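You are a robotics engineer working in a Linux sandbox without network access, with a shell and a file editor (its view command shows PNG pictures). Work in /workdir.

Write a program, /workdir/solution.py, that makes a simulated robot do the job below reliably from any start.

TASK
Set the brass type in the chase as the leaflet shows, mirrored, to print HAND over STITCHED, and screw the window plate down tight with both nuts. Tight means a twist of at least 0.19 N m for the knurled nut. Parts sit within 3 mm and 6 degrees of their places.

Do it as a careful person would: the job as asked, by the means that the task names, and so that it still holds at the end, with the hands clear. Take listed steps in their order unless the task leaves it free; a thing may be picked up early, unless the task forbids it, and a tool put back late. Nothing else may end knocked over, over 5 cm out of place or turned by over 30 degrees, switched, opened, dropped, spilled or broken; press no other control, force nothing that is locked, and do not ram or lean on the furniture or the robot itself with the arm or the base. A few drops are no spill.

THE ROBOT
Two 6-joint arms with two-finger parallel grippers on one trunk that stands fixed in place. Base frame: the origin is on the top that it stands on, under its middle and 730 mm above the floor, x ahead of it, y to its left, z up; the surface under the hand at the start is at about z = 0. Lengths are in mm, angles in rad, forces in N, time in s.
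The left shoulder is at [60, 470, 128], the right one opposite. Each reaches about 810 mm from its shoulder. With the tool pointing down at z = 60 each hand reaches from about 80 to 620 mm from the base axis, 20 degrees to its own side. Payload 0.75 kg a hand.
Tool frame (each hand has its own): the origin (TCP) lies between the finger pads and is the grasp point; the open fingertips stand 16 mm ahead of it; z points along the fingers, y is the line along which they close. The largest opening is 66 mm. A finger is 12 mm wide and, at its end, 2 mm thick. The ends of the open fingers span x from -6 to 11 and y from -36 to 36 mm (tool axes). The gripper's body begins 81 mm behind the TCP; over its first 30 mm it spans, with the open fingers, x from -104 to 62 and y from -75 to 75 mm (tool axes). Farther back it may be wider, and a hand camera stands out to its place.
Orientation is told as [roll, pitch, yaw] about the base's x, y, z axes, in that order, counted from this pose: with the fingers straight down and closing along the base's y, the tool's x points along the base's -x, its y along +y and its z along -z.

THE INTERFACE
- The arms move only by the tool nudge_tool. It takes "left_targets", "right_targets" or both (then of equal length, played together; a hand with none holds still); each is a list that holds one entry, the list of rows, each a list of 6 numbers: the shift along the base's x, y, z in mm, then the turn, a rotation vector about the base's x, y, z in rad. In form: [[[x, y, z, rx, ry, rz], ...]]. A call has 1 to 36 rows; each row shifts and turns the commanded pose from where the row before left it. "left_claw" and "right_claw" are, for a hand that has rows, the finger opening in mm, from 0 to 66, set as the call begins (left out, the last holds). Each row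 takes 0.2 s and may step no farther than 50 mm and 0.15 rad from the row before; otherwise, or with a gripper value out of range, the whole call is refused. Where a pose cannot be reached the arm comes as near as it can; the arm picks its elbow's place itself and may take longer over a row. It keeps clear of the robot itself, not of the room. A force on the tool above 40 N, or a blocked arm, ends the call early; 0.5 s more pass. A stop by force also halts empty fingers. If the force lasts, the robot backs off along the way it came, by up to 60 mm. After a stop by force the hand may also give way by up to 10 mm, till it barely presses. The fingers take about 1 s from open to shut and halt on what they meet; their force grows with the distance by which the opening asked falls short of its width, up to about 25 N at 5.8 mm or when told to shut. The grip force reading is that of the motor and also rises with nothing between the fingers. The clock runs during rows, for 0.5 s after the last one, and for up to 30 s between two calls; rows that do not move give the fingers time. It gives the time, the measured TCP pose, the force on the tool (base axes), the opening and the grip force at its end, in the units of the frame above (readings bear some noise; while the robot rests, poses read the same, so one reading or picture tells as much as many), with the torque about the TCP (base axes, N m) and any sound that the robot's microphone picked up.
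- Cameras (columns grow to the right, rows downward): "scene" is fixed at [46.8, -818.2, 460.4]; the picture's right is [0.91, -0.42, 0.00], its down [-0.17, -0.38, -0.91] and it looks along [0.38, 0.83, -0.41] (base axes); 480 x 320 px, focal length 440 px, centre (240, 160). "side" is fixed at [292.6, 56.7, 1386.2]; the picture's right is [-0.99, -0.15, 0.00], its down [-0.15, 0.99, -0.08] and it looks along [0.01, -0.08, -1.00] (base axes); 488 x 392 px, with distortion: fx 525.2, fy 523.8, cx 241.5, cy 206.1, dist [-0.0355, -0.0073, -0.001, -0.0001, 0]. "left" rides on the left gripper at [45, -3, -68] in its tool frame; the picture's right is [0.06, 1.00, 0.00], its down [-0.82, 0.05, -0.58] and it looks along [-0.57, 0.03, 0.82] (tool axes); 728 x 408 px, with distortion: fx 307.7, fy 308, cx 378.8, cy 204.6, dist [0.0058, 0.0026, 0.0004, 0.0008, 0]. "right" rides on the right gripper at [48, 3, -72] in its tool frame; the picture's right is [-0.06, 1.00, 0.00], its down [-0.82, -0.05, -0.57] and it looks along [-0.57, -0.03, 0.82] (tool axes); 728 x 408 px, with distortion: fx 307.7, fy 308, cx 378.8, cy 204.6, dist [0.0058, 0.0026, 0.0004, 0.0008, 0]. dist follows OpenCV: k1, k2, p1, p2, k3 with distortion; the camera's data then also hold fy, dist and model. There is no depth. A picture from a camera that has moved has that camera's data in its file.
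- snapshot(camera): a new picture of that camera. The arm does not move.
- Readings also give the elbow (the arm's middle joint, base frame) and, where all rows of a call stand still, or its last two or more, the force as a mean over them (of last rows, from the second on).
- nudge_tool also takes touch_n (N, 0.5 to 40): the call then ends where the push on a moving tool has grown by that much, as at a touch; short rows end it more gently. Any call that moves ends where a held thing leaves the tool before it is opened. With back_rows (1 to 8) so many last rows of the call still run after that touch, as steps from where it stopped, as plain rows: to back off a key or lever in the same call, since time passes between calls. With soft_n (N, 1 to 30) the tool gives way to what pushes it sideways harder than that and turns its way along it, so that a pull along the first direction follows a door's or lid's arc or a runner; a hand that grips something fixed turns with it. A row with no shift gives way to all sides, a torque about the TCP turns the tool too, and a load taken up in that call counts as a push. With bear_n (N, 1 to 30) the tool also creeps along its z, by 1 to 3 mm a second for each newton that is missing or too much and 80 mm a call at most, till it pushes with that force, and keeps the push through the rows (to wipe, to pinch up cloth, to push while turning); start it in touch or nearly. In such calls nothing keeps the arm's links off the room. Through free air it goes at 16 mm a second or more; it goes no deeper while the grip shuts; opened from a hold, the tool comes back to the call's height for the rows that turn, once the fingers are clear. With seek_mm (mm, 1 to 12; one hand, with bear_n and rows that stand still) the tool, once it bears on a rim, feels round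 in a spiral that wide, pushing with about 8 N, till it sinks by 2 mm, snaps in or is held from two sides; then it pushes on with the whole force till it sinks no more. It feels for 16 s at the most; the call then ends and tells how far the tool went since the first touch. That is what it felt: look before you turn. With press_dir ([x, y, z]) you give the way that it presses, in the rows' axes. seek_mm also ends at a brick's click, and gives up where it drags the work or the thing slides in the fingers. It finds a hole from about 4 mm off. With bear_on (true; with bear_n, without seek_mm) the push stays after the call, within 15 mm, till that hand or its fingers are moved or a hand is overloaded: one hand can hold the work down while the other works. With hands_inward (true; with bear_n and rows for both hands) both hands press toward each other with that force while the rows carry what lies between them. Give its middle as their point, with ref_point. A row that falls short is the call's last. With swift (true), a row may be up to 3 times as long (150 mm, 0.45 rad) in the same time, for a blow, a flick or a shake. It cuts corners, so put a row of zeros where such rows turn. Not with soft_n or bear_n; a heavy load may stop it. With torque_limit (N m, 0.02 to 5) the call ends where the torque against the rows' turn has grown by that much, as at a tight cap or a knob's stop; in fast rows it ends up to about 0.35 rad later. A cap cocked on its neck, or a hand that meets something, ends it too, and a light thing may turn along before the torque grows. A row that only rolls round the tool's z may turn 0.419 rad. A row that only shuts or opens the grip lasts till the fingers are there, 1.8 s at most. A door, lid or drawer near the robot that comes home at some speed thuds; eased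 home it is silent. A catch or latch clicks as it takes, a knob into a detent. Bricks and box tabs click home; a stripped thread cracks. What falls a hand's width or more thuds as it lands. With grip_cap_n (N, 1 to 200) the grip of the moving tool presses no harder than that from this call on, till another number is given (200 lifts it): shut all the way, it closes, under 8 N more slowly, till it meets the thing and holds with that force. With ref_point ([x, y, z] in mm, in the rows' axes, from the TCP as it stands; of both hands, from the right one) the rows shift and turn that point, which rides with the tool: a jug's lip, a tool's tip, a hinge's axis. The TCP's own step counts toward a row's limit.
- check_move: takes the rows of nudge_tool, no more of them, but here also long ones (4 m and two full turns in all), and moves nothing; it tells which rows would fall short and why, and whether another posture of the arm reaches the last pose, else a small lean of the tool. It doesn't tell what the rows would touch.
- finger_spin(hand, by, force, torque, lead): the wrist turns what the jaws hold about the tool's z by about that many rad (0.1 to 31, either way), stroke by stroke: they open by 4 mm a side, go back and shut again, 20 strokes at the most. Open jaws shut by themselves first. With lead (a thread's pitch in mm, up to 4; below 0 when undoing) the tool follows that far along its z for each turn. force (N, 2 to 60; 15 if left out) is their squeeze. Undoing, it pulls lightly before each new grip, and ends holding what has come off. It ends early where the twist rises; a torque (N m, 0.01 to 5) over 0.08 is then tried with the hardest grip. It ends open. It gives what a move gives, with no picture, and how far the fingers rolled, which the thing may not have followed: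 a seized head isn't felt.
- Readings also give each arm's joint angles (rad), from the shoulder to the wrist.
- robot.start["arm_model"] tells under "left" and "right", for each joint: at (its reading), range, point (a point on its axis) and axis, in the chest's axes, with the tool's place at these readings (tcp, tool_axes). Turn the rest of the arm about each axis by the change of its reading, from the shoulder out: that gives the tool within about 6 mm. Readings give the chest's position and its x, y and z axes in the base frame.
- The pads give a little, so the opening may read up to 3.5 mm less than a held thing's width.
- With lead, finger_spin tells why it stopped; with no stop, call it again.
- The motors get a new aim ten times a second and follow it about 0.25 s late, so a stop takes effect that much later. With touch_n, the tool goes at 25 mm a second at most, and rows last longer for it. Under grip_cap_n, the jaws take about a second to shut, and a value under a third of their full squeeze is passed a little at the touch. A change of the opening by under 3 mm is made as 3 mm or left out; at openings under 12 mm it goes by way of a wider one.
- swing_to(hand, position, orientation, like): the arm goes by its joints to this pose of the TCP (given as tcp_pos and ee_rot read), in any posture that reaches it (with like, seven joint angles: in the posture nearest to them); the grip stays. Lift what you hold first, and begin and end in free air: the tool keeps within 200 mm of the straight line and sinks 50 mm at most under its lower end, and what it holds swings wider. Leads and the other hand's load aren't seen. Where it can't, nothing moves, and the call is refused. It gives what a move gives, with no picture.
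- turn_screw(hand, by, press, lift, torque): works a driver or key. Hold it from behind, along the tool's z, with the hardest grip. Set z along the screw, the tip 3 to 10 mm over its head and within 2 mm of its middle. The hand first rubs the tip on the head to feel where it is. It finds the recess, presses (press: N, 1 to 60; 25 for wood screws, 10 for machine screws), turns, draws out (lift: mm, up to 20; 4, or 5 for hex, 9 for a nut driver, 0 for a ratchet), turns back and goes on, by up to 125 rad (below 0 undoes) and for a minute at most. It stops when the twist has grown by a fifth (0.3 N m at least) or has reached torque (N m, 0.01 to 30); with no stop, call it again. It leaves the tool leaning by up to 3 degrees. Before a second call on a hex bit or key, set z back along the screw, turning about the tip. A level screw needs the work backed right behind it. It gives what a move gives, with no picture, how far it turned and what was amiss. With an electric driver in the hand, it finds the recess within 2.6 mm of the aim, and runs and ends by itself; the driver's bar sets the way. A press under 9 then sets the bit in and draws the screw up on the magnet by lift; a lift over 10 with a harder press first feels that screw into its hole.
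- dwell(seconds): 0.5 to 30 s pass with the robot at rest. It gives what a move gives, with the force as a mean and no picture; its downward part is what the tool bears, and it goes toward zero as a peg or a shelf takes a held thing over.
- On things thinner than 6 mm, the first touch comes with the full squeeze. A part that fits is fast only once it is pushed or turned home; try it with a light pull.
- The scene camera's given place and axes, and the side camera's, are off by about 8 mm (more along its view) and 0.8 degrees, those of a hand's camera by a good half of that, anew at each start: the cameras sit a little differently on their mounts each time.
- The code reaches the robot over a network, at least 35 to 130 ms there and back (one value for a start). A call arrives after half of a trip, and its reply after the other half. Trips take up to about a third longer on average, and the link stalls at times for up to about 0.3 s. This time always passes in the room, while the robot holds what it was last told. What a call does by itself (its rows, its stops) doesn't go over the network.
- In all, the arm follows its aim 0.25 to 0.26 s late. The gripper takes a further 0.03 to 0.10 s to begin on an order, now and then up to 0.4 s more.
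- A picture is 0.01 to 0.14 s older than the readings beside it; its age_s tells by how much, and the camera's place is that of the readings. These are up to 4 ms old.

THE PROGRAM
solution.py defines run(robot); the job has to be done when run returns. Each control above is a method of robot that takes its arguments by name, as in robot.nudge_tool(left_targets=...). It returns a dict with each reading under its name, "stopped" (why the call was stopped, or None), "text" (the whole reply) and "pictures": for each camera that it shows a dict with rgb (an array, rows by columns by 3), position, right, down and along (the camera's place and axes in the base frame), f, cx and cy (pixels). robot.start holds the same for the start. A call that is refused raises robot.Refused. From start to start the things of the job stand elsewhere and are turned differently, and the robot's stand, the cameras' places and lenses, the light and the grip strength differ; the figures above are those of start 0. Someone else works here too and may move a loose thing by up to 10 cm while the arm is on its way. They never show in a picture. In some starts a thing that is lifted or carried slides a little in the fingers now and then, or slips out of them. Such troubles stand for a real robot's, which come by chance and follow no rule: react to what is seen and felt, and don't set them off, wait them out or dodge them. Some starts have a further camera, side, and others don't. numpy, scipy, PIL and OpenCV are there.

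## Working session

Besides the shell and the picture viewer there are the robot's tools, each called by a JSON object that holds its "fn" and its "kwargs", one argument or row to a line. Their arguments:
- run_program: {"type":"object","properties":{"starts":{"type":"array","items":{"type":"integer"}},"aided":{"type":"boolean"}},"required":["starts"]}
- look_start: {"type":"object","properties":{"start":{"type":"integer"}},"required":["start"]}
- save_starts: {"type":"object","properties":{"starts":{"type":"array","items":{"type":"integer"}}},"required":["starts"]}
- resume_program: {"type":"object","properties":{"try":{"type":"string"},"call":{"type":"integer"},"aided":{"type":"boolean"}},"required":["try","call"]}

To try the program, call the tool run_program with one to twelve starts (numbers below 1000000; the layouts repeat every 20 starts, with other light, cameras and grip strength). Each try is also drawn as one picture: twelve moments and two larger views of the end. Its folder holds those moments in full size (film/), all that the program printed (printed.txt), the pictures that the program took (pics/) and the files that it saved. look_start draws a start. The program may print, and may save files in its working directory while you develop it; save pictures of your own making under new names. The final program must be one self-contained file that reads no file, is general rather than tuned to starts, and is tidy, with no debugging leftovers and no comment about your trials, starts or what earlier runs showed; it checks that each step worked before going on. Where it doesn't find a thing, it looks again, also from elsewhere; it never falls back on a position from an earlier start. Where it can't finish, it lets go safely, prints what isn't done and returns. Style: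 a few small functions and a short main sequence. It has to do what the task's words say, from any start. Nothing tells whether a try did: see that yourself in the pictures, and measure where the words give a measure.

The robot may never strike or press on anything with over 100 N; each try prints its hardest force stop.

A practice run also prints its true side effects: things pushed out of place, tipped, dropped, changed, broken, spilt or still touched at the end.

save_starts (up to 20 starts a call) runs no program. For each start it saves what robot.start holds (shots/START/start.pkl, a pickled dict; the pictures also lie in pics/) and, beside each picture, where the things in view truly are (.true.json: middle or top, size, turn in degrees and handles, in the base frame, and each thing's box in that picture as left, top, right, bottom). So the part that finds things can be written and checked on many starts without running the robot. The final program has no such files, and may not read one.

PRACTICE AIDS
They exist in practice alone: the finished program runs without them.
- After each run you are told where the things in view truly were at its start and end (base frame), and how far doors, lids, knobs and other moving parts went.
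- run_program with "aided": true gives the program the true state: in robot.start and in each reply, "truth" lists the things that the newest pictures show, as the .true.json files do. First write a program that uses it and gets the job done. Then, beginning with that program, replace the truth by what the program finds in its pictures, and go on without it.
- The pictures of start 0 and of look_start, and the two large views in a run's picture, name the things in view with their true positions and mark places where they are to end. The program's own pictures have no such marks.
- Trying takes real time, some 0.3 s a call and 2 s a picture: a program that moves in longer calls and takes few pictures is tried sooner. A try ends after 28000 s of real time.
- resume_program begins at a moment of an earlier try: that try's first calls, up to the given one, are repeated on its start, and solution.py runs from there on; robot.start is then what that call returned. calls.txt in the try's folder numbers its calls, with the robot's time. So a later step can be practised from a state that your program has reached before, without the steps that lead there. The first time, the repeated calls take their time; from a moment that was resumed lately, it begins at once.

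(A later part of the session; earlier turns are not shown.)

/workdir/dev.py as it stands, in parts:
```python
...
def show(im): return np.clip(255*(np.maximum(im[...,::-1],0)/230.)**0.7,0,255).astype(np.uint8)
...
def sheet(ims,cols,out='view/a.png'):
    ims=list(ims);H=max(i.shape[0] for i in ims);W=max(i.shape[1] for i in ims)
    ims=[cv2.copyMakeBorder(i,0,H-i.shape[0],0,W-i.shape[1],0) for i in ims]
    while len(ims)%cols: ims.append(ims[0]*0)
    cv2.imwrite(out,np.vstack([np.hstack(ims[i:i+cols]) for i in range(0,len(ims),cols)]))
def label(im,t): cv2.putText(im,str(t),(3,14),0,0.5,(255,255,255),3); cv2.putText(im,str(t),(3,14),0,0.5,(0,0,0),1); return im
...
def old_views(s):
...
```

```bash
cd /workdir && cat src/d_view.py src/e_find.py
```

```text
# ---------------------------------------------------------------- pictures

def sample(image, pixels):
    flat = np.asarray(pixels, np.float32).reshape(-1, 2)
    rows = np.zeros((-(-len(flat) // 1024) * 1024 or 1024, 2), np.float32)
    rows[:len(flat)] = flat
    values = cv2.remap(image, rows.reshape(-1, 1024, 2), None, cv2.INTER_LINEAR, borderMode=cv2.BORDER_REPLICATE)
    return values.reshape(len(rows), -1)[:len(flat)].reshape(np.shape(pixels)[:-1] + image.shape[2:])


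def camera_pose(picture):
    axes = np.array([picture["right"], picture["down"], picture["along"]]).T
    return frame(rot(rotvec(axes)), picture["position"])


class View:
    """A hand camera's picture, undistorted and colour balanced, with the poses of the camera and the hand."""

    def __init__(self, picture, hand, mount):
        self.focal = np.array([picture["f"], picture.get("fy", picture["f"])])
        self.centre = np.array([picture["cx"], picture["cy"]])
        matrix = np.r_[np.c_[np.diag(self.focal), self.centre], [Z]]
        rgb = cv2.undistort(picture["rgb"], matrix, np.asarray(picture.get("dist", np.zeros(5)), float))
        rgb = cv2.GaussianBlur(rgb.astype(np.float32), (0, 0), 0.6)
        few = rgb[8:-8:4, 8:-8:4].reshape(-1, 3)
        tint = few / (few.mean(1, keepdims=True) + 1)
        grey = few[(abs(tint[:, 1] - tint[:, ::2].mean(1)) < 0.08) & (abs(tint[:, 0] - tint[:, 2]) < 0.3)].mean(0)
        self.rgb = rgb * np.float32(grey.mean() / grey * 100 / np.median(rgb[8:110:4, 8:-8:4].mean(2)))
        self.size = np.array(rgb.shape[1::-1])
        self.hidden = np.zeros(rgb.shape[:2], np.uint8)
        self.hand, self.pose = hand, hand @ mount

    def hide_fingers(self, opening):
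        for side in (-1, 1):
            outer, tip, heel, inner = finger_corners(opening, side)
            ring = self.project(apply(self.hand, [outer + Y * side * 300, outer, tip, heel, 2.3 * inner - 1.3 * heel]))
            ring = np.vstack([ring, [ring[-1, 0], 2000], [ring[0, 0], 2000]]).round().astype(np.int32)
            cv2.polylines(cv2.fillPoly(self.hidden, [ring], 1), [ring], True, 1, 5)
        return self

    @property
    def eye(self):
        return self.pose[:3, 3]

    def project(self, points):
        local = apply(inv(self.pose), points)
        return local[..., :2] / np.maximum(local[..., 2:], 1) * self.focal + self.centre

    def rays(self, pixels):
        flat = (np.asarray(pixels, float) - self.centre) / self.focal
        return unit(np.concatenate([flat, np.ones_like(flat[..., :1])], -1) @ self.pose[:3, :3].T)

    def on_level(self, pixels, z):
        rays = self.rays(pixels)
        return self.eye + rays * (z - self.eye[2]) / np.minimum(rays[..., 2:], -0.05)

    def shows(self, pixels):
        inside = ((pixels > (9, 6)) & (pixels < self.size - 9)).all(-1)
        return inside & (sample(self.hidden, pixels) == 0)


def expected_edges(view, shape, pose, others, hidden_too=False):
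    """The shape's points that should show as edges, with the picture's normal and colour channel for each."""
    local = np.vstack([shape.edges, shape.marks[:, :6]])
    points, ways = apply(pose, local[:, :3]), local[:, 3:] @ pose[:3, :3].T
    pixels = view.project(points)
    normals = unit(view.project(points + 0.2 * ways) - pixels) @ [[0, -1], [1, 0]]
    distance = norm(points - view.eye)
    bodies = [(shape, pose), *others]
    (d0, m0), (d1, m1) = (cast(view.eye, view.rays(pixels + s * normals), bodies) for s in (0.7, -0.7))
    clear = cast(view.eye, view.rays(pixels), bodies)[0] > distance - 0.3
    contrast = LEVELS[m0] - LEVELS[m1]
    channel = (contrast != 0).argmax(1)
    sign = np.sign(contrast[np.arange(len(points)), channel])
    sign[np.minimum(abs(d0 - distance), abs(d1 - distance)) > 4] = 0
    count = len(shape.edges)
    channel[count:] = shape.marks[:, 6]
    sign[count:] = (view.eye - points[count:]) @ pose[:3, 2] > 0.25 * distance[count:]
    keep = (sign != 0) & clear & (view.shows(pixels) | hidden_too)
    return local[keep, :3], (normals * sign[:, None])[keep], channel[keep]


def find_edges(view, pixels, normals, channel, span):
    """Offset along each normal of the clearest step in colour within the span, and whether it is one."""
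    offsets = np.arange(-span - 1, span + 1.01, 0.5)
    sideways = normals @ [[0, 1], [-1, 0]]
    spots = pixels[:, None] + normals[:, None] * offsets[:, None]
    colour = np.mean([sample(view.rgb, spots + s * sideways[:, None]) for s in (-1.5, 0, 1.5)], 0)
    profile = np.einsum("nkc,nc->nk", colour, CHANNELS[channel])
    rise, middles = profile[:, 3:] - profile[:, :-3], (offsets[3:] + offsets[:-3]) / 2
    best = np.clip((rise * (1 - 0.4 * (middles / (span + 1)) ** 2)).argmax(1), 1, len(middles) - 2)
    a, b, c = (rise[np.arange(len(best)), best + k] for k in (-1, 0, 1))
    offset = middles[best] + 0.25 * np.clip((a - c) / np.minimum(a - 2 * b + c, -1e-6), -2, 2)
    strong = b > 3 + 0.04 * colour.mean((1, 2))
    return offset, strong & view.shows(pixels + normals * offset[:, None])


def fit(view, shape, guess, spread, others=(), spans=(5, 3, 2, 2), start=None):
    """Move the shape onto its edges in the picture. The spread is that of the guess, in base axes.

    Returns the pose, the share of the expected edge points that were found, and their number.
    """
    pose, stiffness = (guess if start is None else start), np.diag(1 / np.square(spread, dtype=float))
    for span in spans:
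        local, normals, channel = expected_edges(view, shape, pose, others)
        if len(local) < 12:
            return pose, 0.0, 0
        pixels = view.project(apply(pose, local))
        offset, valid = find_edges(view, pixels, normals, channel, span)
        targets = pixels + normals * offset[:, None]
        for scale in (span / 2, span / 4, span / 5):
            points = apply(pose, local)
            pixels = view.project(points)
            error = ((targets - pixels) * normals).sum(1)
            slope = np.stack([((view.project(points + 0.1 * a) - pixels) * normals).sum(1) for a in (X, Y, Z)], 1) * 10
            jacobian = np.c_[slope, np.cross(points - pose[:3, 3], slope)]
            weighted = jacobian.T * (valid / (1 + (error / scale) ** 2) / max(1, scale) ** 2)
            pull = weighted @ error + stiffness @ between(pose, guess)
            pose = moved(pose, np.linalg.solve(weighted @ jacobian + stiffness, pull))
    found = valid & (abs(error) < 0.8)
    return pose, found.mean(), found.sum()


def search(view, shape, guess, reach, step, turns=(0,), others=()):
    """The pose, within reach of the guess along the base's axes and at one of the turns, with the best edges."""
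    local, normals, channel = expected_edges(view, shape, guess, others, hidden_too=True)
    shifts = grid(*[np.linspace(-r, r, 2 * round(r / step) + 1) for r in reach])
    near = norm(np.maximum(abs(view.project(apply(guess, local)) - view.size / 2) - view.size / 2, 0)) < 3 * max(reach)
    some = np.flatnonzero(near)[::near.sum() // 200 + 1]
    blur = 0.5 * step * view.focal[0] / norm(guess[:3, 3] - view.eye)
    colours, best = cv2.GaussianBlur(view.rgb, (0, 0), blur), (0, guess)
    for angle in turns if len(some) else ():
        pose = moved(guess, np.r_[0, 0, 0, 0, 0, angle])
        pixels = view.project(apply(pose, local[some]) + shifts[:, None])
        rise = sample(colours, pixels + 1.3 * blur * normals[some]) - sample(colours, pixels - 1.3 * blur * normals[some])
        score = (np.clip((rise * CHANNELS[channel[some]]).sum(-1), -6, 12) * view.shows(pixels)).sum(1)
        if score.max() > best[0]:
            best = score.max(), shift(*shifts[score.argmax()]) @ pose
    return best[1]


# ---------------------------------------------------------------- finding things

LOOSE = np.array([10, 10, 10, 0.05, 0.05, 0.15])


def find_mount(view, opening):
    """The camera's true pose in the hand's frame, from the fingers in its picture, and how well they fit."""
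    shape = finger_shape(opening)
    local, normals, _ = expected_edges(view, shape, view.hand, [])
    shifts = grid(np.arange(-16, 17.0), np.arange(-12, 13.0), np.arange(-21, 22, 1.5))
    pixels = view.project(apply(view.hand, local + shifts[:, None]))
    light = cv2.GaussianBlur(np.log(view.rgb.mean(2) + 10), (0, 0), 1.5)
    score = np.minimum(sample(light, pixels + 3 * normals) - sample(light, pixels - 3 * normals), 0.5).mean(1)
    guess = view.hand @ shift(*shifts[score.argmax()])
    hand, share, _ = fit(view, shape, guess, [5, 5, 5, 0.003, 0.003, 0.003], spans=(6, 4, 2, 2))
    return inv(hand) @ view.pose, share


def resting_faces():
    """Each way that a block can rest: its name, the outline of the bright face on top, and its pose under that."""
    faces = [(name, rings, shift(z=-24.4)) for name, rings in GLYPHS.items() if rings]
    faces.append((BLANK, [box(-7.5, 7.5, -7.1, 7.1)], shift(z=-19.1)))
    for name in (UNREAD, BLANK):
        top = body_top(name)
        half = np.array([[0, 10], [5, 10], [5, 7.1], [top, 7.1]]) - (10, 0)
        faces.append((name, [np.vstack([half * (1, -1), half[::-1]])], shift(-10, 0, -7.5) @ turn(Y * PI / 2)))
        droop = turn(X * (PI / 2 + np.arctan(2.9 / (top - 5))))
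        faces.append((name, [box(-7.5, 7.5, -top / 2, top / 2)], droop @ shift(0, -7.7, -top / 2)))
    return faces + [(UNREAD, [box(-7.5, 7.5, -10, 10)], turn(X * PI))]


def face_templates():
    """Small pictures, a pixel to the millimetre, of each face at each turn, and the area in which each counts."""
    poses, pictures, areas = [], [], []
    for name, rings, pose in resting_faces():
        for angle in np.arange(36) * PI / 18:
            corners = [((ring @ rot(Z * angle)[:2, :2].T + 15) * 4 * 16 + 24).round().astype(np.int32) for ring in rings]
            face = cv2.fillPoly(np.zeros((124, 124), np.uint8), corners, 255, cv2.LINE_8, 4)
            area = cv2.dilate(face, cv2.getStructuringElement(cv2.MORPH_ELLIPSE, (23, 23)))
            poses.append((name, turn(Z * angle) @ pose))
            pictures.append(cv2.resize(cv2.GaussianBlur(face, (0, 0), 1.5), (31, 31), interpolation=cv2.INTER_AREA))
            areas.append(cv2.resize(area, (31, 31), interpolation=cv2.INTER_AREA) > 127)
    pictures, areas = (np.reshape(a, (len(poses), -1)).astype(np.float32) for a in (pictures, areas))
    pictures -= (pictures * areas).sum(1, keepdims=True) / areas.sum(1, keepdims=True)
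    return poses, unit(pictures * areas), areas


FACE_POSES, FACE_PICTURES, FACE_AREAS = face_templates()


def brass_spots(view):
    """The picture's brightness in brass, and the middles of the bright patches."""
    red, blue = view.rgb[..., 0], view.rgb[..., 2]
    brass = np.maximum(red - blue, 0) * red / 150
    peaks = cv2.dilate(brass, np.ones((17, 17), np.uint8))
    bright = (brass > 0.55 * peaks) & (peaks > 25) & (blue < 0.85 * red) & (view.hidden == 0)
    _, _, stats, middles = cv2.connectedComponentsWithStats(bright.astype(np.uint8))
    ground = view.on_level(middles, 30)
    distance = norm(ground - view.eye)
    slant = (ground - view.eye) @ view.pose[:3, 2] / distance
    area = stats[:, 4] * distance ** 3 * slant ** 3 / view.focal.prod() / (view.eye[2] - 30)
    keep = (area > 15) & (area < 750) & (distance < 1.7 * (view.eye[2] - 30))
    return brass, middles[keep][np.argsort(-area[keep])]


def block_guesses(view, brass, spot):
    """Names and poses of the blocks whose top face looks most like the patch, best first."""
    offsets, guesses = grid(np.arange(-3, 4.0), np.arange(-3, 4.0))[:, ::-1], []
    for level in (17, 30, 43):
        middle = view.on_level(spot, level)
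        patch = sample(brass, view.project(middle + grid(np.arange(-18, 19), np.arange(-18, 19), [0])[:, [1, 0, 2]]))
        windows = np.lib.stride_tricks.sliding_window_view(np.sqrt(patch + 5).reshape(37, 37), (31, 31)).reshape(49, -1)
        spread = windows ** 2 @ FACE_AREAS.T - (windows @ FACE_AREAS.T) ** 2 / FACE_AREAS.sum(1)
        match = windows @ FACE_PICTURES.T / np.sqrt(np.maximum(spread, 1))
        for k in np.argsort(-match.max(0))[:24]:
            name, pose = FACE_POSES[k]
            guesses.append((match[:, k].max(), name, shift(*middle + np.r_[offsets[match[:, k].argmax()], 0]) @ pose))
    guesses.sort(key=lambda guess: -guess[0])
    chosen = []
    for match, name, pose in guesses:
        if match > max(0.6, guesses[0][0] - 0.15) and not any(name == n and alike(name, pose, p) for _, n, p in chosen):
            chosen.append((match, name, pose))
    return chosen[:5]


def alike(name, a, b):
    """Whether a block is turned about the same way in both poses."""
    along_row = a[:3, 0] @ b[:3, 0]
    return a[:3, 2] @ b[:3, 2] > 0.8 and (abs(along_row) if name in HALF_WAY_ROUND else along_row) > 0.8


def middle_of(pose):
    return apply(pose, (0, 0, 10.5))


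def find_blocks(view, wanted=lambda point: True, others=()):
    """The blocks in the picture, as far as wanted says so of their places: name, pose and quality of each."""
    brass, spots = brass_spots(view)
    found = []
    for spot in spots:
        if not wanted(view.on_level(spot, 30)) or cast(view.eye, view.rays([spot]), [
                (BLOCKS[name], pose) for name, pose, _ in found])[1][0] != GROUND:
            continue
        results = []
        for match, name, guess in block_guesses(view, brass, spot):
            pose, share, count = fit(view, BLOCKS[name], guess, LOOSE, others)
            if share > 0.55 and count > 40:
                results.append((name, pose, (share + match) / 2))
        found += sorted(results, key=lambda result: -result[2])[:1]
    return found
```

```bash
cd /workdir && cat src/f_arm.py; cat log.py e1.py e2.py dev.py
```

```text
# ---------------------------------------------------------------- the arms

class Arm:
    """One arm. Its poses are the hand's: level when the fingers point down, x away from the camera, z up."""

    USED = [0, 1, 3, 4, 5, 6]

    def __init__(self, robot, hand):
        self.robot, self.hand, self.side = robot, hand, 1 if hand == "left" else -1
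        model = robot.start["arm_model"][hand]
        chest = frame(np.transpose(robot.start["chest axes"]), robot.start["chest position"])
        self.at, self.ranges = np.array(model["at"])[self.USED], np.array(model["range"])[self.USED]
        self.points = apply(chest, model["point"])[self.USED]
        self.axes = unit(np.array(model["axis"])[self.USED] @ chest[:3, :3].T)
        self.home = chest @ frame(rot(rotvec(np.transpose(model["tool_axes"]))), model["tcp"]) @ turn(Y * PI)
        self.read(robot.start)
        self.mount = self.given_mount = inv(self.pose) @ camera_pose(robot.start["pictures"][hand])
        self.aim, self.plan, self.way = self.pose, self.joints, np.zeros(6)

    def read(self, reply):
        self.reply, self.opening = reply, reply[self.hand + "_opening"]
        axes = Rotation.from_euler("xyz", reply[self.hand + "_ee_rot"]).as_matrix()
        self.pose = frame(axes, reply[self.hand + "_tcp_pos"])
        self.joints = self.solve(self.pose, np.array(reply[self.hand + "_joint angles"])[self.USED])

    def forward(self, joints):
        """The hand's pose at these joint angles, and its Jacobian."""
        pose, axes, points = np.eye(4), [], []
        for axis, point, angle in zip(self.axes, self.points, joints - self.at):
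            axes.append(pose[:3, :3] @ axis)
            points.append(apply(pose, point))
            spin = rot(axis * angle)
            pose = pose @ frame(spin, point - spin @ point)
        pose = pose @ self.home
        return pose, np.c_[np.cross(axes, pose[:3, 3] - points), axes].T

    def solve(self, pose, near=None):
        """Joint angles for the pose: close to those given, or else with the elbow up and the wrist unwound."""
        if near is None:
            out = pose[:2, 3] + 200 * pose[:2, 2] - self.points[0, :2]
            bearing, first = (np.arctan2(v[1], v[0]) for v in (out, self.home[:2, 3] - self.points[0, :2]))
            near = np.array([self.at[0] + (bearing - first) * self.axes[0, 2], 0.3, 1.2, 0, 1.6, 0])
            reached, jacobian = self.forward(near)
            near[5] = wrap(heading(pose) - heading(reached)) * np.sign(jacobian[5, 5])
        joints, weights = np.array(near, float), np.array([1, 1, 1, 200, 200, 200])
        for _ in range(30):
            reached, jacobian = self.forward(joints)
            error, jacobian = between(reached, pose) * weights, jacobian * weights[:, None]
            if norm(error) < 0.002:
                break
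            step = np.linalg.solve(jacobian.T @ jacobian + 4 * np.eye(6), jacobian.T @ error)
            joints += step * min(1, 0.4 / abs(step).max())
        return joints

    def reaches(self, pose):
        """Whether the pose can be reached with room to spare in every joint."""
        joints = self.solve(pose)
        room = np.minimum(joints - self.ranges[:, 0], self.ranges[:, 1] - joints)
        return norm(between(self.forward(joints)[0], pose)[:3]) < 1 and (room > [.1, .1, .4, .1, .08, .2]).all()

    def lag(self, joints, way):
        """How far friction and weight leave each joint behind its aim when it moves that way."""
        reach = abs(self.forward(joints)[1][2, 1])
        return np.where(way > 0, [4, 0, 3, 3, 4, 4], [-3, -0.095 * reach, -17, -3, -5, -4]) / 1000

    def route(self, joints, goal, pace):
        """Joint angles along a straight line to the goal, the wrist turning the way that it has room for."""
        start, end = self.forward(joints)[0], self.solve(goal)
        count = int(max(norm(goal[:3, 3] - start[:3, 3]) / pace, abs(end - joints)[3:].max() / 0.14)) + 1
        for share in np.arange(1, count + 1) / count:
            blend = joints + share * (end - joints)
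            place = start[:3, 3] + share * (goal[:3, 3] - start[:3, 3])
            yield self.solve(frame(self.forward(blend)[0][:3, :3], place), blend)

    def push(self, *goals, pace=10, opening=None):
        """Go on from the last goal, whether or not something has held the hand back."""
        lag, aims = self.solve(self.aim, self.plan) - self.plan, []
        for goal in goals:
            for joints in list(self.route(self.plan, goal, pace)):
                step = joints - self.plan
                way = np.where(abs(step) > 0.001, np.sign(step), self.way)
                fresh = (way != self.way) | (abs(step) > 0.02)
                lag = np.where(fresh, self.lag(joints, way), lag)
                if not aims and (fresh & (abs(step) < 0.02))[1:3].any():
                    aims.append(self.forward(self.plan + lag)[0])
                aims.append(self.forward(joints + lag)[0])
                self.plan, self.way = joints, way
        self.send(aims, opening)

    def go(self, *goals, pace=45, opening=None):
        """Move through free air from where the hand is."""
        self.plan = self.joints
        self.push(*goals, pace=pace, opening=opening)

    def settle(self, goal, within=1.0, tries=4):
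        for _ in range(tries):
            if norm(between(self.pose, goal) * [1, 1, 0.6, 40, 40, 70]) < within:
                break
            self.go(goal)

    def relax(self):
        """Aim at where the hand is, so that it presses on nothing and stays put when it lets go."""
        self.plan, self.way = self.joints, np.zeros(6)
        self.send([self.forward(self.joints + (self.lag(self.joints, 1) + self.lag(self.joints, -1)) / 2)[0]])

    def send(self, aims, opening=None):
        rows = []
        for aim in aims:
            step = between(self.aim, aim)
            count = int(max(norm(step[:3]) / 49, norm(step[3:]) / 0.148)) + 1
            rows += [(step / count).tolist()] * count
            self.aim = aim
        claw = {} if opening is None else {self.hand + "_claw": opening}
        for first in range(0, len(rows), 36):
            self.read(self.robot.nudge_tool(**{self.hand + "_targets": [rows[first:first + 36]]}, **claw))

    def grip(self, opening):
        self.send([self.aim] * 2, opening)

    def swing(self, goal):
        """Go by the joints, which also makes the aim known again."""
        angles = Rotation.from_matrix(goal[:3, :3]).as_euler("xyz").tolist()
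        self.plan, self.way, self.aim = self.solve(goal), np.zeros(6), goal
        like = np.insert(self.plan, 2, 0).tolist()
        self.read(self.robot.swing_to(hand=self.hand, position=goal[:3, 3].tolist(), orientation=angles, like=like))

    def view(self, picture):
        return View(picture, camera_pose(picture) @ inv(self.given_mount), self.mount)

    def look(self):
        return self.view(self.robot.snapshot(camera=self.hand)["pictures"][self.hand]).hide_fingers(self.opening)


import pickle as _pk, time as _time
np.set_printoptions(precision=2, suppress=True, linewidth=190)
LOG = []
_look = Arm.look
def _logged_look(self, tag=""):
    pic = self.robot.snapshot(camera=self.hand)["pictures"][self.hand]
    v = self.view(pic).hide_fingers(self.opening)
    import sys
    f = sys._getframe(1)
    LOG.append(dict(pic={**pic, "rgb": cv2.imencode(".png", pic["rgb"])[1]}, hand=v.hand, mount=self.mount, op=self.opening, h=self.hand, tag=tag or f.f_code.co_name, t=self.reply["time"]))
    v.n = len(LOG) - 1
    return v
Arm.look = _logged_look
def save():
    _pk.dump(LOG, open("log.pkl", "wb"))
def d6(a, b):
    """b in the frame of a: mm, degrees"""
    m = inv(a) @ b
    return np.r_[m[:3, 3], np.degrees(rotvec(m))]


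def run(robot):
    try: main(robot)
    finally: save()

def main(robot):
    arms = L, R = [Arm(robot, h) for h in HANDS]
    for a in arms:
        a.mount, q = find_mount(a.view(robot.start["pictures"][a.hand]), a.opening); print(a.mount[:3, 3], q)
    T = robot.start["truth"]; ch = [t for t in T if "chase" in t["name"]][0]
    C = upright(*ch["centre"][:2], 28, np.radians(ch["yaw"]))
    R.swing(upright(230, -380, 250, 0)); L.swing(upright(250, 200, 250, 0))
    for x, y, z, p in [(100, 200, 280, .2), (120, 60, 280, .3), (250, 60, 280, .3), (150, 40, 130, .3), (150, 140, 100, .3), (130, -40, 110, .3), (200, 60, 100, 0)]:
        L.go(shift(x, y, z) @ turn(Y * p)); L.look("plate")
    L.go(shift(0, 0, 150) @ C @ turn(Z * PI / 2) @ shift(-20)); v = L.look("chase")
    C = search(v, CHASE, C, (24, 24, 6), 3, np.radians([-6, -3, 0, 3, 6])); C, q, n = fit(v, CHASE, C, [20, 20, 20, .06, .06, .1], spans=(8, 5, 3, 2, 2)); print("chase", d6(np.eye(4), C), q, n)
    blocks = sorted([t for t in T if "letter" in t["name"] and t["centre"][1] > 50 and not t["tilt"]], key=lambda t: t["centre"][0])
    for k, t in enumerate(blocks[:3]):
        name = t["name"][7].upper(); B = upright(*t["centre"][:2], 15, np.radians(t["yaw"]))
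        hold = shift(0.8, 0, 28.5)
        if not L.reaches(B @ hold) or not L.reaches(shift(z=70) @ B @ hold): print("skip", name); continue
        L.go(shift(z=70) @ B @ hold @ shift(-10), opening=34); v = L.look("far")
        F = [f for f in find_blocks(v) if f[0] == name and norm(f[1][:2, 3] - B[:2, 3]) < 40]
        P = F[0][1]
        if P[:3, 0] @ B[:3, 0] < 0: P = P @ turn(Z * PI)
        print(name, "far", d6(B, P), F[0][2]); B = P
        for up in (30, 16):
            L.go(shift(z=up) @ B @ hold); L.settle(shift(z=up) @ B @ hold, 1.5, 2); v = L.look("near")
            P, q, n = fit(v, BLOCKS[name], search(v, BLOCKS[name], B, (6, 6, 3), 1.5), LOOSE); print("  near", d6(B, P), q, n, "hand", d6(P @ hold, v.hand)); B = P
        L.go(B @ hold, pace=10); L.settle(B @ hold, 1.0, 3); v = L.look("at")
        P, q, n = fit(v, BLOCKS[name], B, LOOSE); print("  at", d6(B, P), q, n, "hand", d6(P @ hold, v.hand))
        L.grip(0); print("  op", L.opening, L.reply["left_finger_force"]); v = L.look("shut")
        L.go(shift(z=55) @ L.pose); print("  op", L.opening); v = L.look("held")
        P, q, n = fit(v, BLOCKS[name], search(v, BLOCKS[name], v.hand @ inv(hold), (3, 3, 3), 1), [3, 3, 3, .05, .05, .05]); held = inv(v.hand) @ P; print("  held", d6(hold @ held, np.eye(4)), q, n)
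        slot = shift(8 - 15 * k, 17.75, -5)
        tilt = turn(-X * 0.12)
        def where(dx, dy, dz, tl=tilt): return C @ slot @ shift(dx, dy, dz) @ tl @ inv(held)
        def see(tag):
            nonlocal C, held
            v = L.look(tag); P, q1, n1 = fit(v, BLOCKS[name], v.hand @ held, [1, 1, 1, .03, .03, .03], spans=(3, 2, 2)); held = inv(v.hand) @ P
            g = search(v, CHASE, C, (6, 6, 3), 1.5, np.radians([-1.5, 0, 1.5]), [(BLOCKS[name], P)]) if tag in ("high",) else C
            C, q, n = fit(v, CHASE, g, [3, 3, 3, .02, .02, .02], [(BLOCKS[name], P)])
            print("  ", tag, "block in slot", d6(C @ slot, P), "q %.2f %d %.2f %d" % (q, n, q1, n1), "C", d6(np.eye(4), C), "F", np.array(L.reply["left_wrist_force"]))
        L.go(where(-4, -2, 55)); see("high")
        L.go(where(-4, -2, 25)); see("high")
        L.go(where(-4, -2, 11)); L.settle(where(-4, -2, 11)); see("low")
        L.settle(where(-4, -2, 11)); see("low")
        L.go(where(-4, -2, 0), pace=4); see("down")
        L.push(where(-4, 6, -2), pace=3); see("swept")
        L.push(where(-4, 1, -3, np.eye(4)), pace=3); see("straight")
        L.push(where(6, 0, -1, np.eye(4)), pace=3); see("slid")
        L.relax(); see("relaxed")
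        L.grip(24); L.look("open")
        L.go(shift(z=55) @ L.pose, pace=15); L.look("after")


def run(robot):
    try: main(robot)
    finally: save()

def txt(r): return [l for l in r["text"].split("\n") if not l.startswith(("left_", "right_", "chest", "time", "left joints", "right joints"))]

def main(robot):
    arms = L, R = [Arm(robot, h) for h in HANDS]
    for a in arms:
        a.mount, q = find_mount(a.view(robot.start["pictures"][a.hand]), a.opening); print(a.mount[:3, 3], q)
    C = upright(299, -7, 31, -PI / 2)
    R.swing(upright(230, -380, 250, 0)); L.swing(upright(250, 200, 250, 0))
    L.go(upright(300, 0, 150, -0.9))
    for k in range(7):
        if k: L.send([L.aim @ turn(Z * (0.7 if k < 4 else -1.4))])
        v = L.look("axis"); g = search(v, CHASE, C, (15, 15, 6), 3, np.radians([-3, 0, 3])); P, q, n = fit(v, CHASE, g, [20, 20, 20, .06, .06, .1], spans=(8, 5, 3, 2, 2)); print("axis", d6(np.eye(4), P), q, n, L.joints * 1000)
    L.swing(upright(250, 200, 200, 0))
    N = shift(114, 219, 6); hold = shift(1, 0, 13)
    for up in (70, 30, 16):
        L.go(shift(z=up) @ N @ hold, opening=44); L.settle(shift(z=up) @ N @ hold, 1.5, 2); v = L.look("near")
        P, q, n = fit(v, NUT, search(v, NUT, N, (12, 12, 6), 2), [10, 10, 10, .02, .02, .001]); print("  near", d6(N, P), q, n, "hand", d6(P @ hold, v.hand)); N = P
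    L.go(N @ hold, pace=10); L.settle(N @ hold, 0.8, 3); v = L.look("at")
    P, q, n = fit(v, NUT, N, [10, 10, 10, .02, .02, .001]); print("  at", d6(N, P), q, n, "hand", d6(P @ hold, v.hand))
    L.grip(0); print("  op", L.opening); L.look("shut")
    L.go(shift(z=75) @ L.pose); v = L.look("held")
    P, q, n = fit(v, NUT, search(v, NUT, v.hand @ inv(hold), (3, 3, 3), 1), [3, 3, 3, .03, .03, .001]); held = inv(v.hand) @ P; print("  held", d6(np.eye(4), held), q, n)
    stud = shift(-STUD, 0, 13 + 4.5) @ turn(Z * PI / 2)
    def where(dx, dy, dz): return C @ shift(dx, dy, dz) @ stud @ inv(held)
    def see(tag):
        nonlocal C, held
        v = L.look(tag); P, q1, n1 = fit(v, NUT, v.hand @ held, [1, 1, 1, .02, .02, .001], spans=(3, 2, 2)); held = inv(v.hand) @ P
        g = search(v, CHASE, C, (6, 6, 3), 1.5, np.radians([-1.5, 0, 1.5]), [(NUT, P)]) if tag in ("high",) else C
        C, q, n = fit(v, CHASE, g, [3, 3, 3, .02, .02, .02], [(NUT, P)])
        print("  ", tag, "nut on stud", d6(C @ stud, P), "q %.2f %d %.2f %d" % (q, n, q1, n1), "C", d6(np.eye(4), C))
    L.go(where(0, 0, 50)); see("high")
    L.go(where(0, 0, 20)); see("high")
    L.go(where(0, 0, 5)); L.settle(where(0, 0, 5)); see("low")
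    L.settle(where(0, 0, 4), 0.6); see("low")
    L.go(where(0, 0, -3), pace=3); see("down")
    L.push(where(0, 0, -6), pace=3); see("down")
    for k in range(4):
        z = L.pose[2, 3]; r = robot.finger_spin(hand="left", by=12.0, lead=1.0, torque=0.3); L.read(r); print(txt(r), r["time"], L.pose[:3, 3], L.opening, L.joints[5], r["left_moment"]); L.look("spun")
import glob,pickle,time
for _f in sorted(glob.glob('/workdir/src/[a-w]_*.py')): exec(compile(open(_f).read(),_f,'exec'))
np.set_printoptions(precision=2,suppress=True,linewidth=190)
def show(im): return np.clip(255*(np.maximum(im[...,::-1],0)/230.)**0.7,0,255).astype(np.uint8)
def draw(v,bodies,box=None,sc=4,others=()):
    if box is None:
        c=v.project(bodies[0][1][:3,3]).astype(int); box=(c[0]-45,c[1]-45,c[0]+45,c[1]+45)
    x0,y0,x1,y1=box; im=cv2.copyMakeBorder(show(v.rgb),300,300,300,300,0)[max(0,y0+300):y1+300,max(0,x0+300):x1+300]
    if im.shape[:2]!=(y1-y0,x1-x0): im=np.zeros((y1-y0,x1-x0,3),np.uint8)
    im=cv2.resize(im,None,fx=sc,fy=sc,interpolation=cv2.INTER_CUBIC)
    for i,(sh,p) in enumerate(bodies):
        l,n,ch=expected_edges(v,sh,p,[b for j,b in enumerate(bodies) if j!=i]+list(others))
        for u,c in zip((v.project(apply(p,l))-[x0,y0]+.5)*sc-.5,ch): cv2.circle(im,tuple((u*16).astype(int)),16 if sc>1.5 else 8,[(255,255,0),(255,0,0),(0,255,255),(0,255,0),(0,0,255)][c],-1,cv2.LINE_AA,4)
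    return im
def sheet(ims,cols,out='view/a.png'):
    ims=list(ims);H=max(i.shape[0] for i in ims);W=max(i.shape[1] for i in ims)
    ims=[cv2.copyMakeBorder(i,0,H-i.shape[0],0,W-i.shape[1],0) for i in ims]
    while len(ims)%cols: ims.append(ims[0]*0)
    cv2.imwrite(out,np.vstack([np.hstack(ims[i:i+cols]) for i in range(0,len(ims),cols)]))
def label(im,t): cv2.putText(im,str(t),(3,14),0,0.5,(255,255,255),3); cv2.putText(im,str(t),(3,14),0,0.5,(0,0,0),1); return im
def read_hand(r,h): return frame(Rotation.from_euler('xyz',r[h+'_ee_rot']).as_matrix(),r[h+'_tcp_pos'])
def old_views(s):
    L=pickle.load(open(f'runs/006_start{s}/log.pkl','rb')); st=L[0]['o']; out=[]; M={}
    given={h:inv(read_hand(st,h))@camera_pose(st['pictures'][h]) for h in HANDS}
    for l in L:
        if l['kind']=='snap' and l['tag']=='op66':
            h=l['h']; p=l['o']['pictures'][h]; M[h],q=find_mount(View(p,camera_pose(p)@inv(given[h]),given[h]),l['rd'][h+'_opening'])
    for l in L:
        if l['kind']=='snap':
            h=l['h']; p=l['o']['pictures'][h]; v=View(p,camera_pose(p)@inv(given[h]),M[h]).hide_fingers(l['rd'][h+'_opening']); v.tag=l['tag']; v.h=h; out.append(v)
    return st,out,M
def tname(n): return '_' if 'blank' in n else '*' if 'loz' in n else n[7].upper()
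def d6(a,b):
    m=inv(a)@b; return np.r_[m[:3,3],np.degrees(rotvec(m))]
class Views:
    def __init__(s,run): s.L=pickle.load(open(glob.glob(f'/workdir/runs/{run}*/log.pkl')[0],'rb'))
    def __len__(s): return len(s.L)
    def __getitem__(s,i):
        l=s.L[i]; v=View({**l['pic'],'rgb':cv2.imdecode(l['pic']['rgb'],1)},l['hand'],l['mount']).hide_fingers(l['op']); v.tag=l['tag']; v.h=l['h']; v.op=l['op']; v.l=l; return v
```

View /workdir/start0/pics/000_side.png

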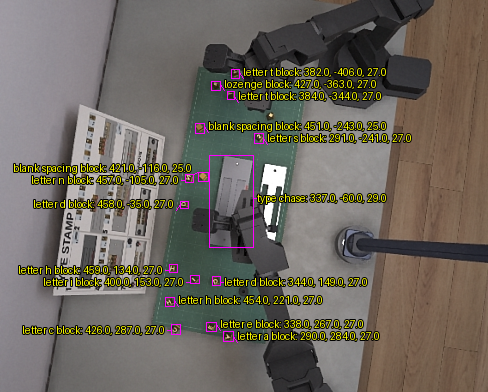

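View /workdir/start0/pics/000_left.png

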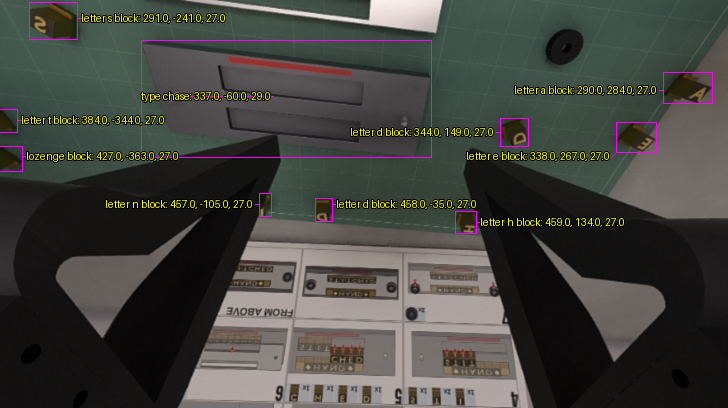

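```bash
cd /workdir && ls runs runs/* | head -80; cat build.sh v2.py t2.py; python3 -c "
import pickle,json
s=pickle.load(open('shots/0/start.pkl','rb'))
print(s.keys()); print(json.dumps(s['arm_model']['left'])); print(s['text'][:1500])
"; ls shots/0 shots/0/pics
```

```text
runs:
002_start1
003_start1
004_start1
005_start1
006_start10
006_start13
006_start16
006_start5
007_start1
008_start1

runs/002_start1:
pics

runs/003_start1:
calls.txt
film
film.png
pics
printed.txt
snap_001.pkl
solution.py

runs/004_start1:
calls.txt
film
film.png
pics
printed.txt
snap_001.pkl
snap_002.pkl
snap_003.pkl
snap_004.pkl
snap_005.pkl
snap_006.pkl
snap_007.pkl
snap_008.pkl
snap_009.pkl
solution.py

runs/005_start1:
calls.txt
film
film.png
log.pkl
pics
printed.txt
solution.py

runs/006_start10:
calls.txt
film
film.png
log.pkl
pics
printed.txt
solution.py

runs/006_start13:
calls.txt
film
film.png
log.pkl
pics
printed.txt
solution.py

runs/006_start16:
calls.txt
film
film.png
log.pkl
pics
printed.txt
solution.py

runs/006_start5:
calls.txt
film
#!/bin/bash
# build.sh [extra files]: concatenates the sources
cd /workdir; cat src/[a-w]_*.py "$@" > solution.py; python3 -m py_compile solution.py && wc -l solution.py
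from dev import *
import sys
V=Views(sys.argv[1]); idx=eval(sys.argv[2]); cols=int(sys.argv[3]); y1=int(sys.argv[4]) if len(sys.argv)>4 else 408; sc=float(sys.argv[5]) if len(sys.argv)>5 else 1
x0,x1=(int(sys.argv[6]),int(sys.argv[7])) if len(sys.argv)>6 else (0,728)
sheet([label(cv2.resize(show(V[i].rgb)[:y1,x0:x1],None,fx=sc,fy=sc,interpolation=cv2.INTER_AREA if sc<1 else cv2.INTER_CUBIC),f'{i} {V.L[i]["tag"]}') for i in idx],cols)
from dev import *
ims=[];bad=[];N=0;tt=[];Q=[]
for s in (5,10,13,16):
    st,V,M=old_views(s); T=[t for t in st['truth'] if 'block' in t['name']]; seen=set()
    for v in V:
        t=time.time(); F=find_blocks(v); tt.append(time.time()-t)
        for n,p,q in F:
            m=middle_of(p); d=[norm(m[:2]-t['centre'][:2])-8*(tname(t['name'])==n) for t in T]; k=np.argmin(d); t=T[k]; N+=1
            up=p[2,2]>0.8; per=PI if n in HALF_WAY_ROUND else 2*PI; dy=np.degrees((heading(p)-np.radians(t['yaw'])+per/2)%per-per/2)
            good=d[k]<25 and up and tname(t['name'])==n and abs(dy)<15 and not t['tilt']
            if good: Q.append((q,norm(m-v.eye),*(m-t['centre']),dy)); seen.add(k) if v.tag=='survey' else 0
            elif not(n=='*' and up and d[k]>25): bad.append(label(draw(v,[(BLOCKS[n],p)],sc=2),'%s%s %.2f %s%d'%(n,'' if up else 'L',q,tname(t['name']),d[k])))
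    print(s,'missed in survey',[(t['name'],t['centre'],t['tilt']) for k,t in enumerate(T) if k not in seen])
Q=np.array(Q); print(N,len(Q),len(bad),np.mean(tt),np.max(tt)); print(np.percentile(Q,[0,5,50,95,100],axis=0))
sheet(bad[:64],8)
dict_keys(['stopped', 'text', 'time', 'left_tcp_pos', 'left_ee_rot', 'left_wrist_force', 'left_moment', 'left_opening', 'left_finger_force', 'left_joint angles', 'left_elbow', 'right_tcp_pos', 'right_ee_rot', 'right_wrist_force', 'right_moment', 'right_opening', 'right_finger_force', 'right_joint angles', 'right_elbow', 'chest position', 'chest axes', 'pictures', 'arm_model'])
{"at": [1.10008, 0.62134, 0.0, 0.64804, 0.00052, 1.88775, 1.09938], "range": [[-3.05433, 3.05433], [-1.81514, 1.22173], [0.0, 0.0], [0.03491, 3.10669], [-3.05433, 3.05433], [-1.8326, 2.19911], [-3.05433, 3.05433]], "point": [[60.0, 470.0, -48.0], [60.0, 470.0, 0.0], [60.0, 470.0, 0.0], [161.2, 271.2, 209.3], [247.8, 101.0, 268.7], [291.1, 15.9, 298.4], [290.3, 17.3, 193.7]], "axis": [[0.0, 0.0, -1.0], [0.8912, 0.4536, 0.0], [0.0, 0.0, 0.0], [0.8912, 0.4536, 0.0], [-0.4331, 0.851, -0.2969], [0.8913, 0.4534, -0.0005], [0.0075, -0.0136, 0.9999]], "slides": [false, false, false, false, false, false, false], "tcp": [289.7, 18.6, 98.7], "tool_axes": [[-1.0, -0.0001, 0.0067], [0.0, 0.9999, 0.0136], [-0.0067, 0.0136, -0.9999]]}
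time: 0.0
left_tcp_pos: [289.6, 18.4, 226.8]
left_ee_rot: [0.014, 0.007, 0.0]
left_wrist_force: [0.4, 0.8, 0.0]
left_moment: [0.02, 0.0, -0.01]
left_opening: 66.1
left_finger_force: 0.1
left_joint angles: [1.1, 0.621, 0.0, 0.648, 0.0, 1.888, 1.1]
left_elbow: [161.1, 271.0, 337.0]
right_tcp_pos: [303.6, -287.9, 324.4]
right_ee_rot: [-0.005, 0.007, 0.002]
right_wrist_force: [0.2, 0.4, -0.6]
right_moment: [-0.02, 0.02, -0.03]
right_opening: 66.1
right_finger_force: 0.1
right_joint angles: [0.642, -0.131, 0.0, 1.393, 0.0, 1.888, 0.639]
right_elbow: [76.1, -458.0, 432.9]
chest position: [-0.0, -0.0, 127.9]
chest axes: [[1.0, 0.0, 0.0], [0.0, 1.0, 0.0], [0.0, 0.0, 1.0]]
shots/0:
pics
start.pkl

shots/0/pics:
000_left.json
000_left.png
000_left.true.json
000_right.json
000_right.png
000_right.true.json
000_scene.json
000_scene.png
000_scene.true.json
000_side.json
000_side.png
000_side.true.json
```

```bash
cd /workdir && rm -f blk.pkl blk2.pkl && cat > v3.py <<'EOF'
from dev import *
import sys
s=int(sys.argv[1]); st,V,M=old_views(s)
V=[v for v in V if v.tag=='survey']
print(len(V))
sheet([label(cv2.resize(show(v.rgb),None,fx=.5,fy=.5,interpolation=cv2.INTER_AREA),'%d %s %s'%(i,v.h,v.hand[:3,3].round())) for i,v in enumerate(V)],4)
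EOF
python3 v3.py 13
```

```text
12
```

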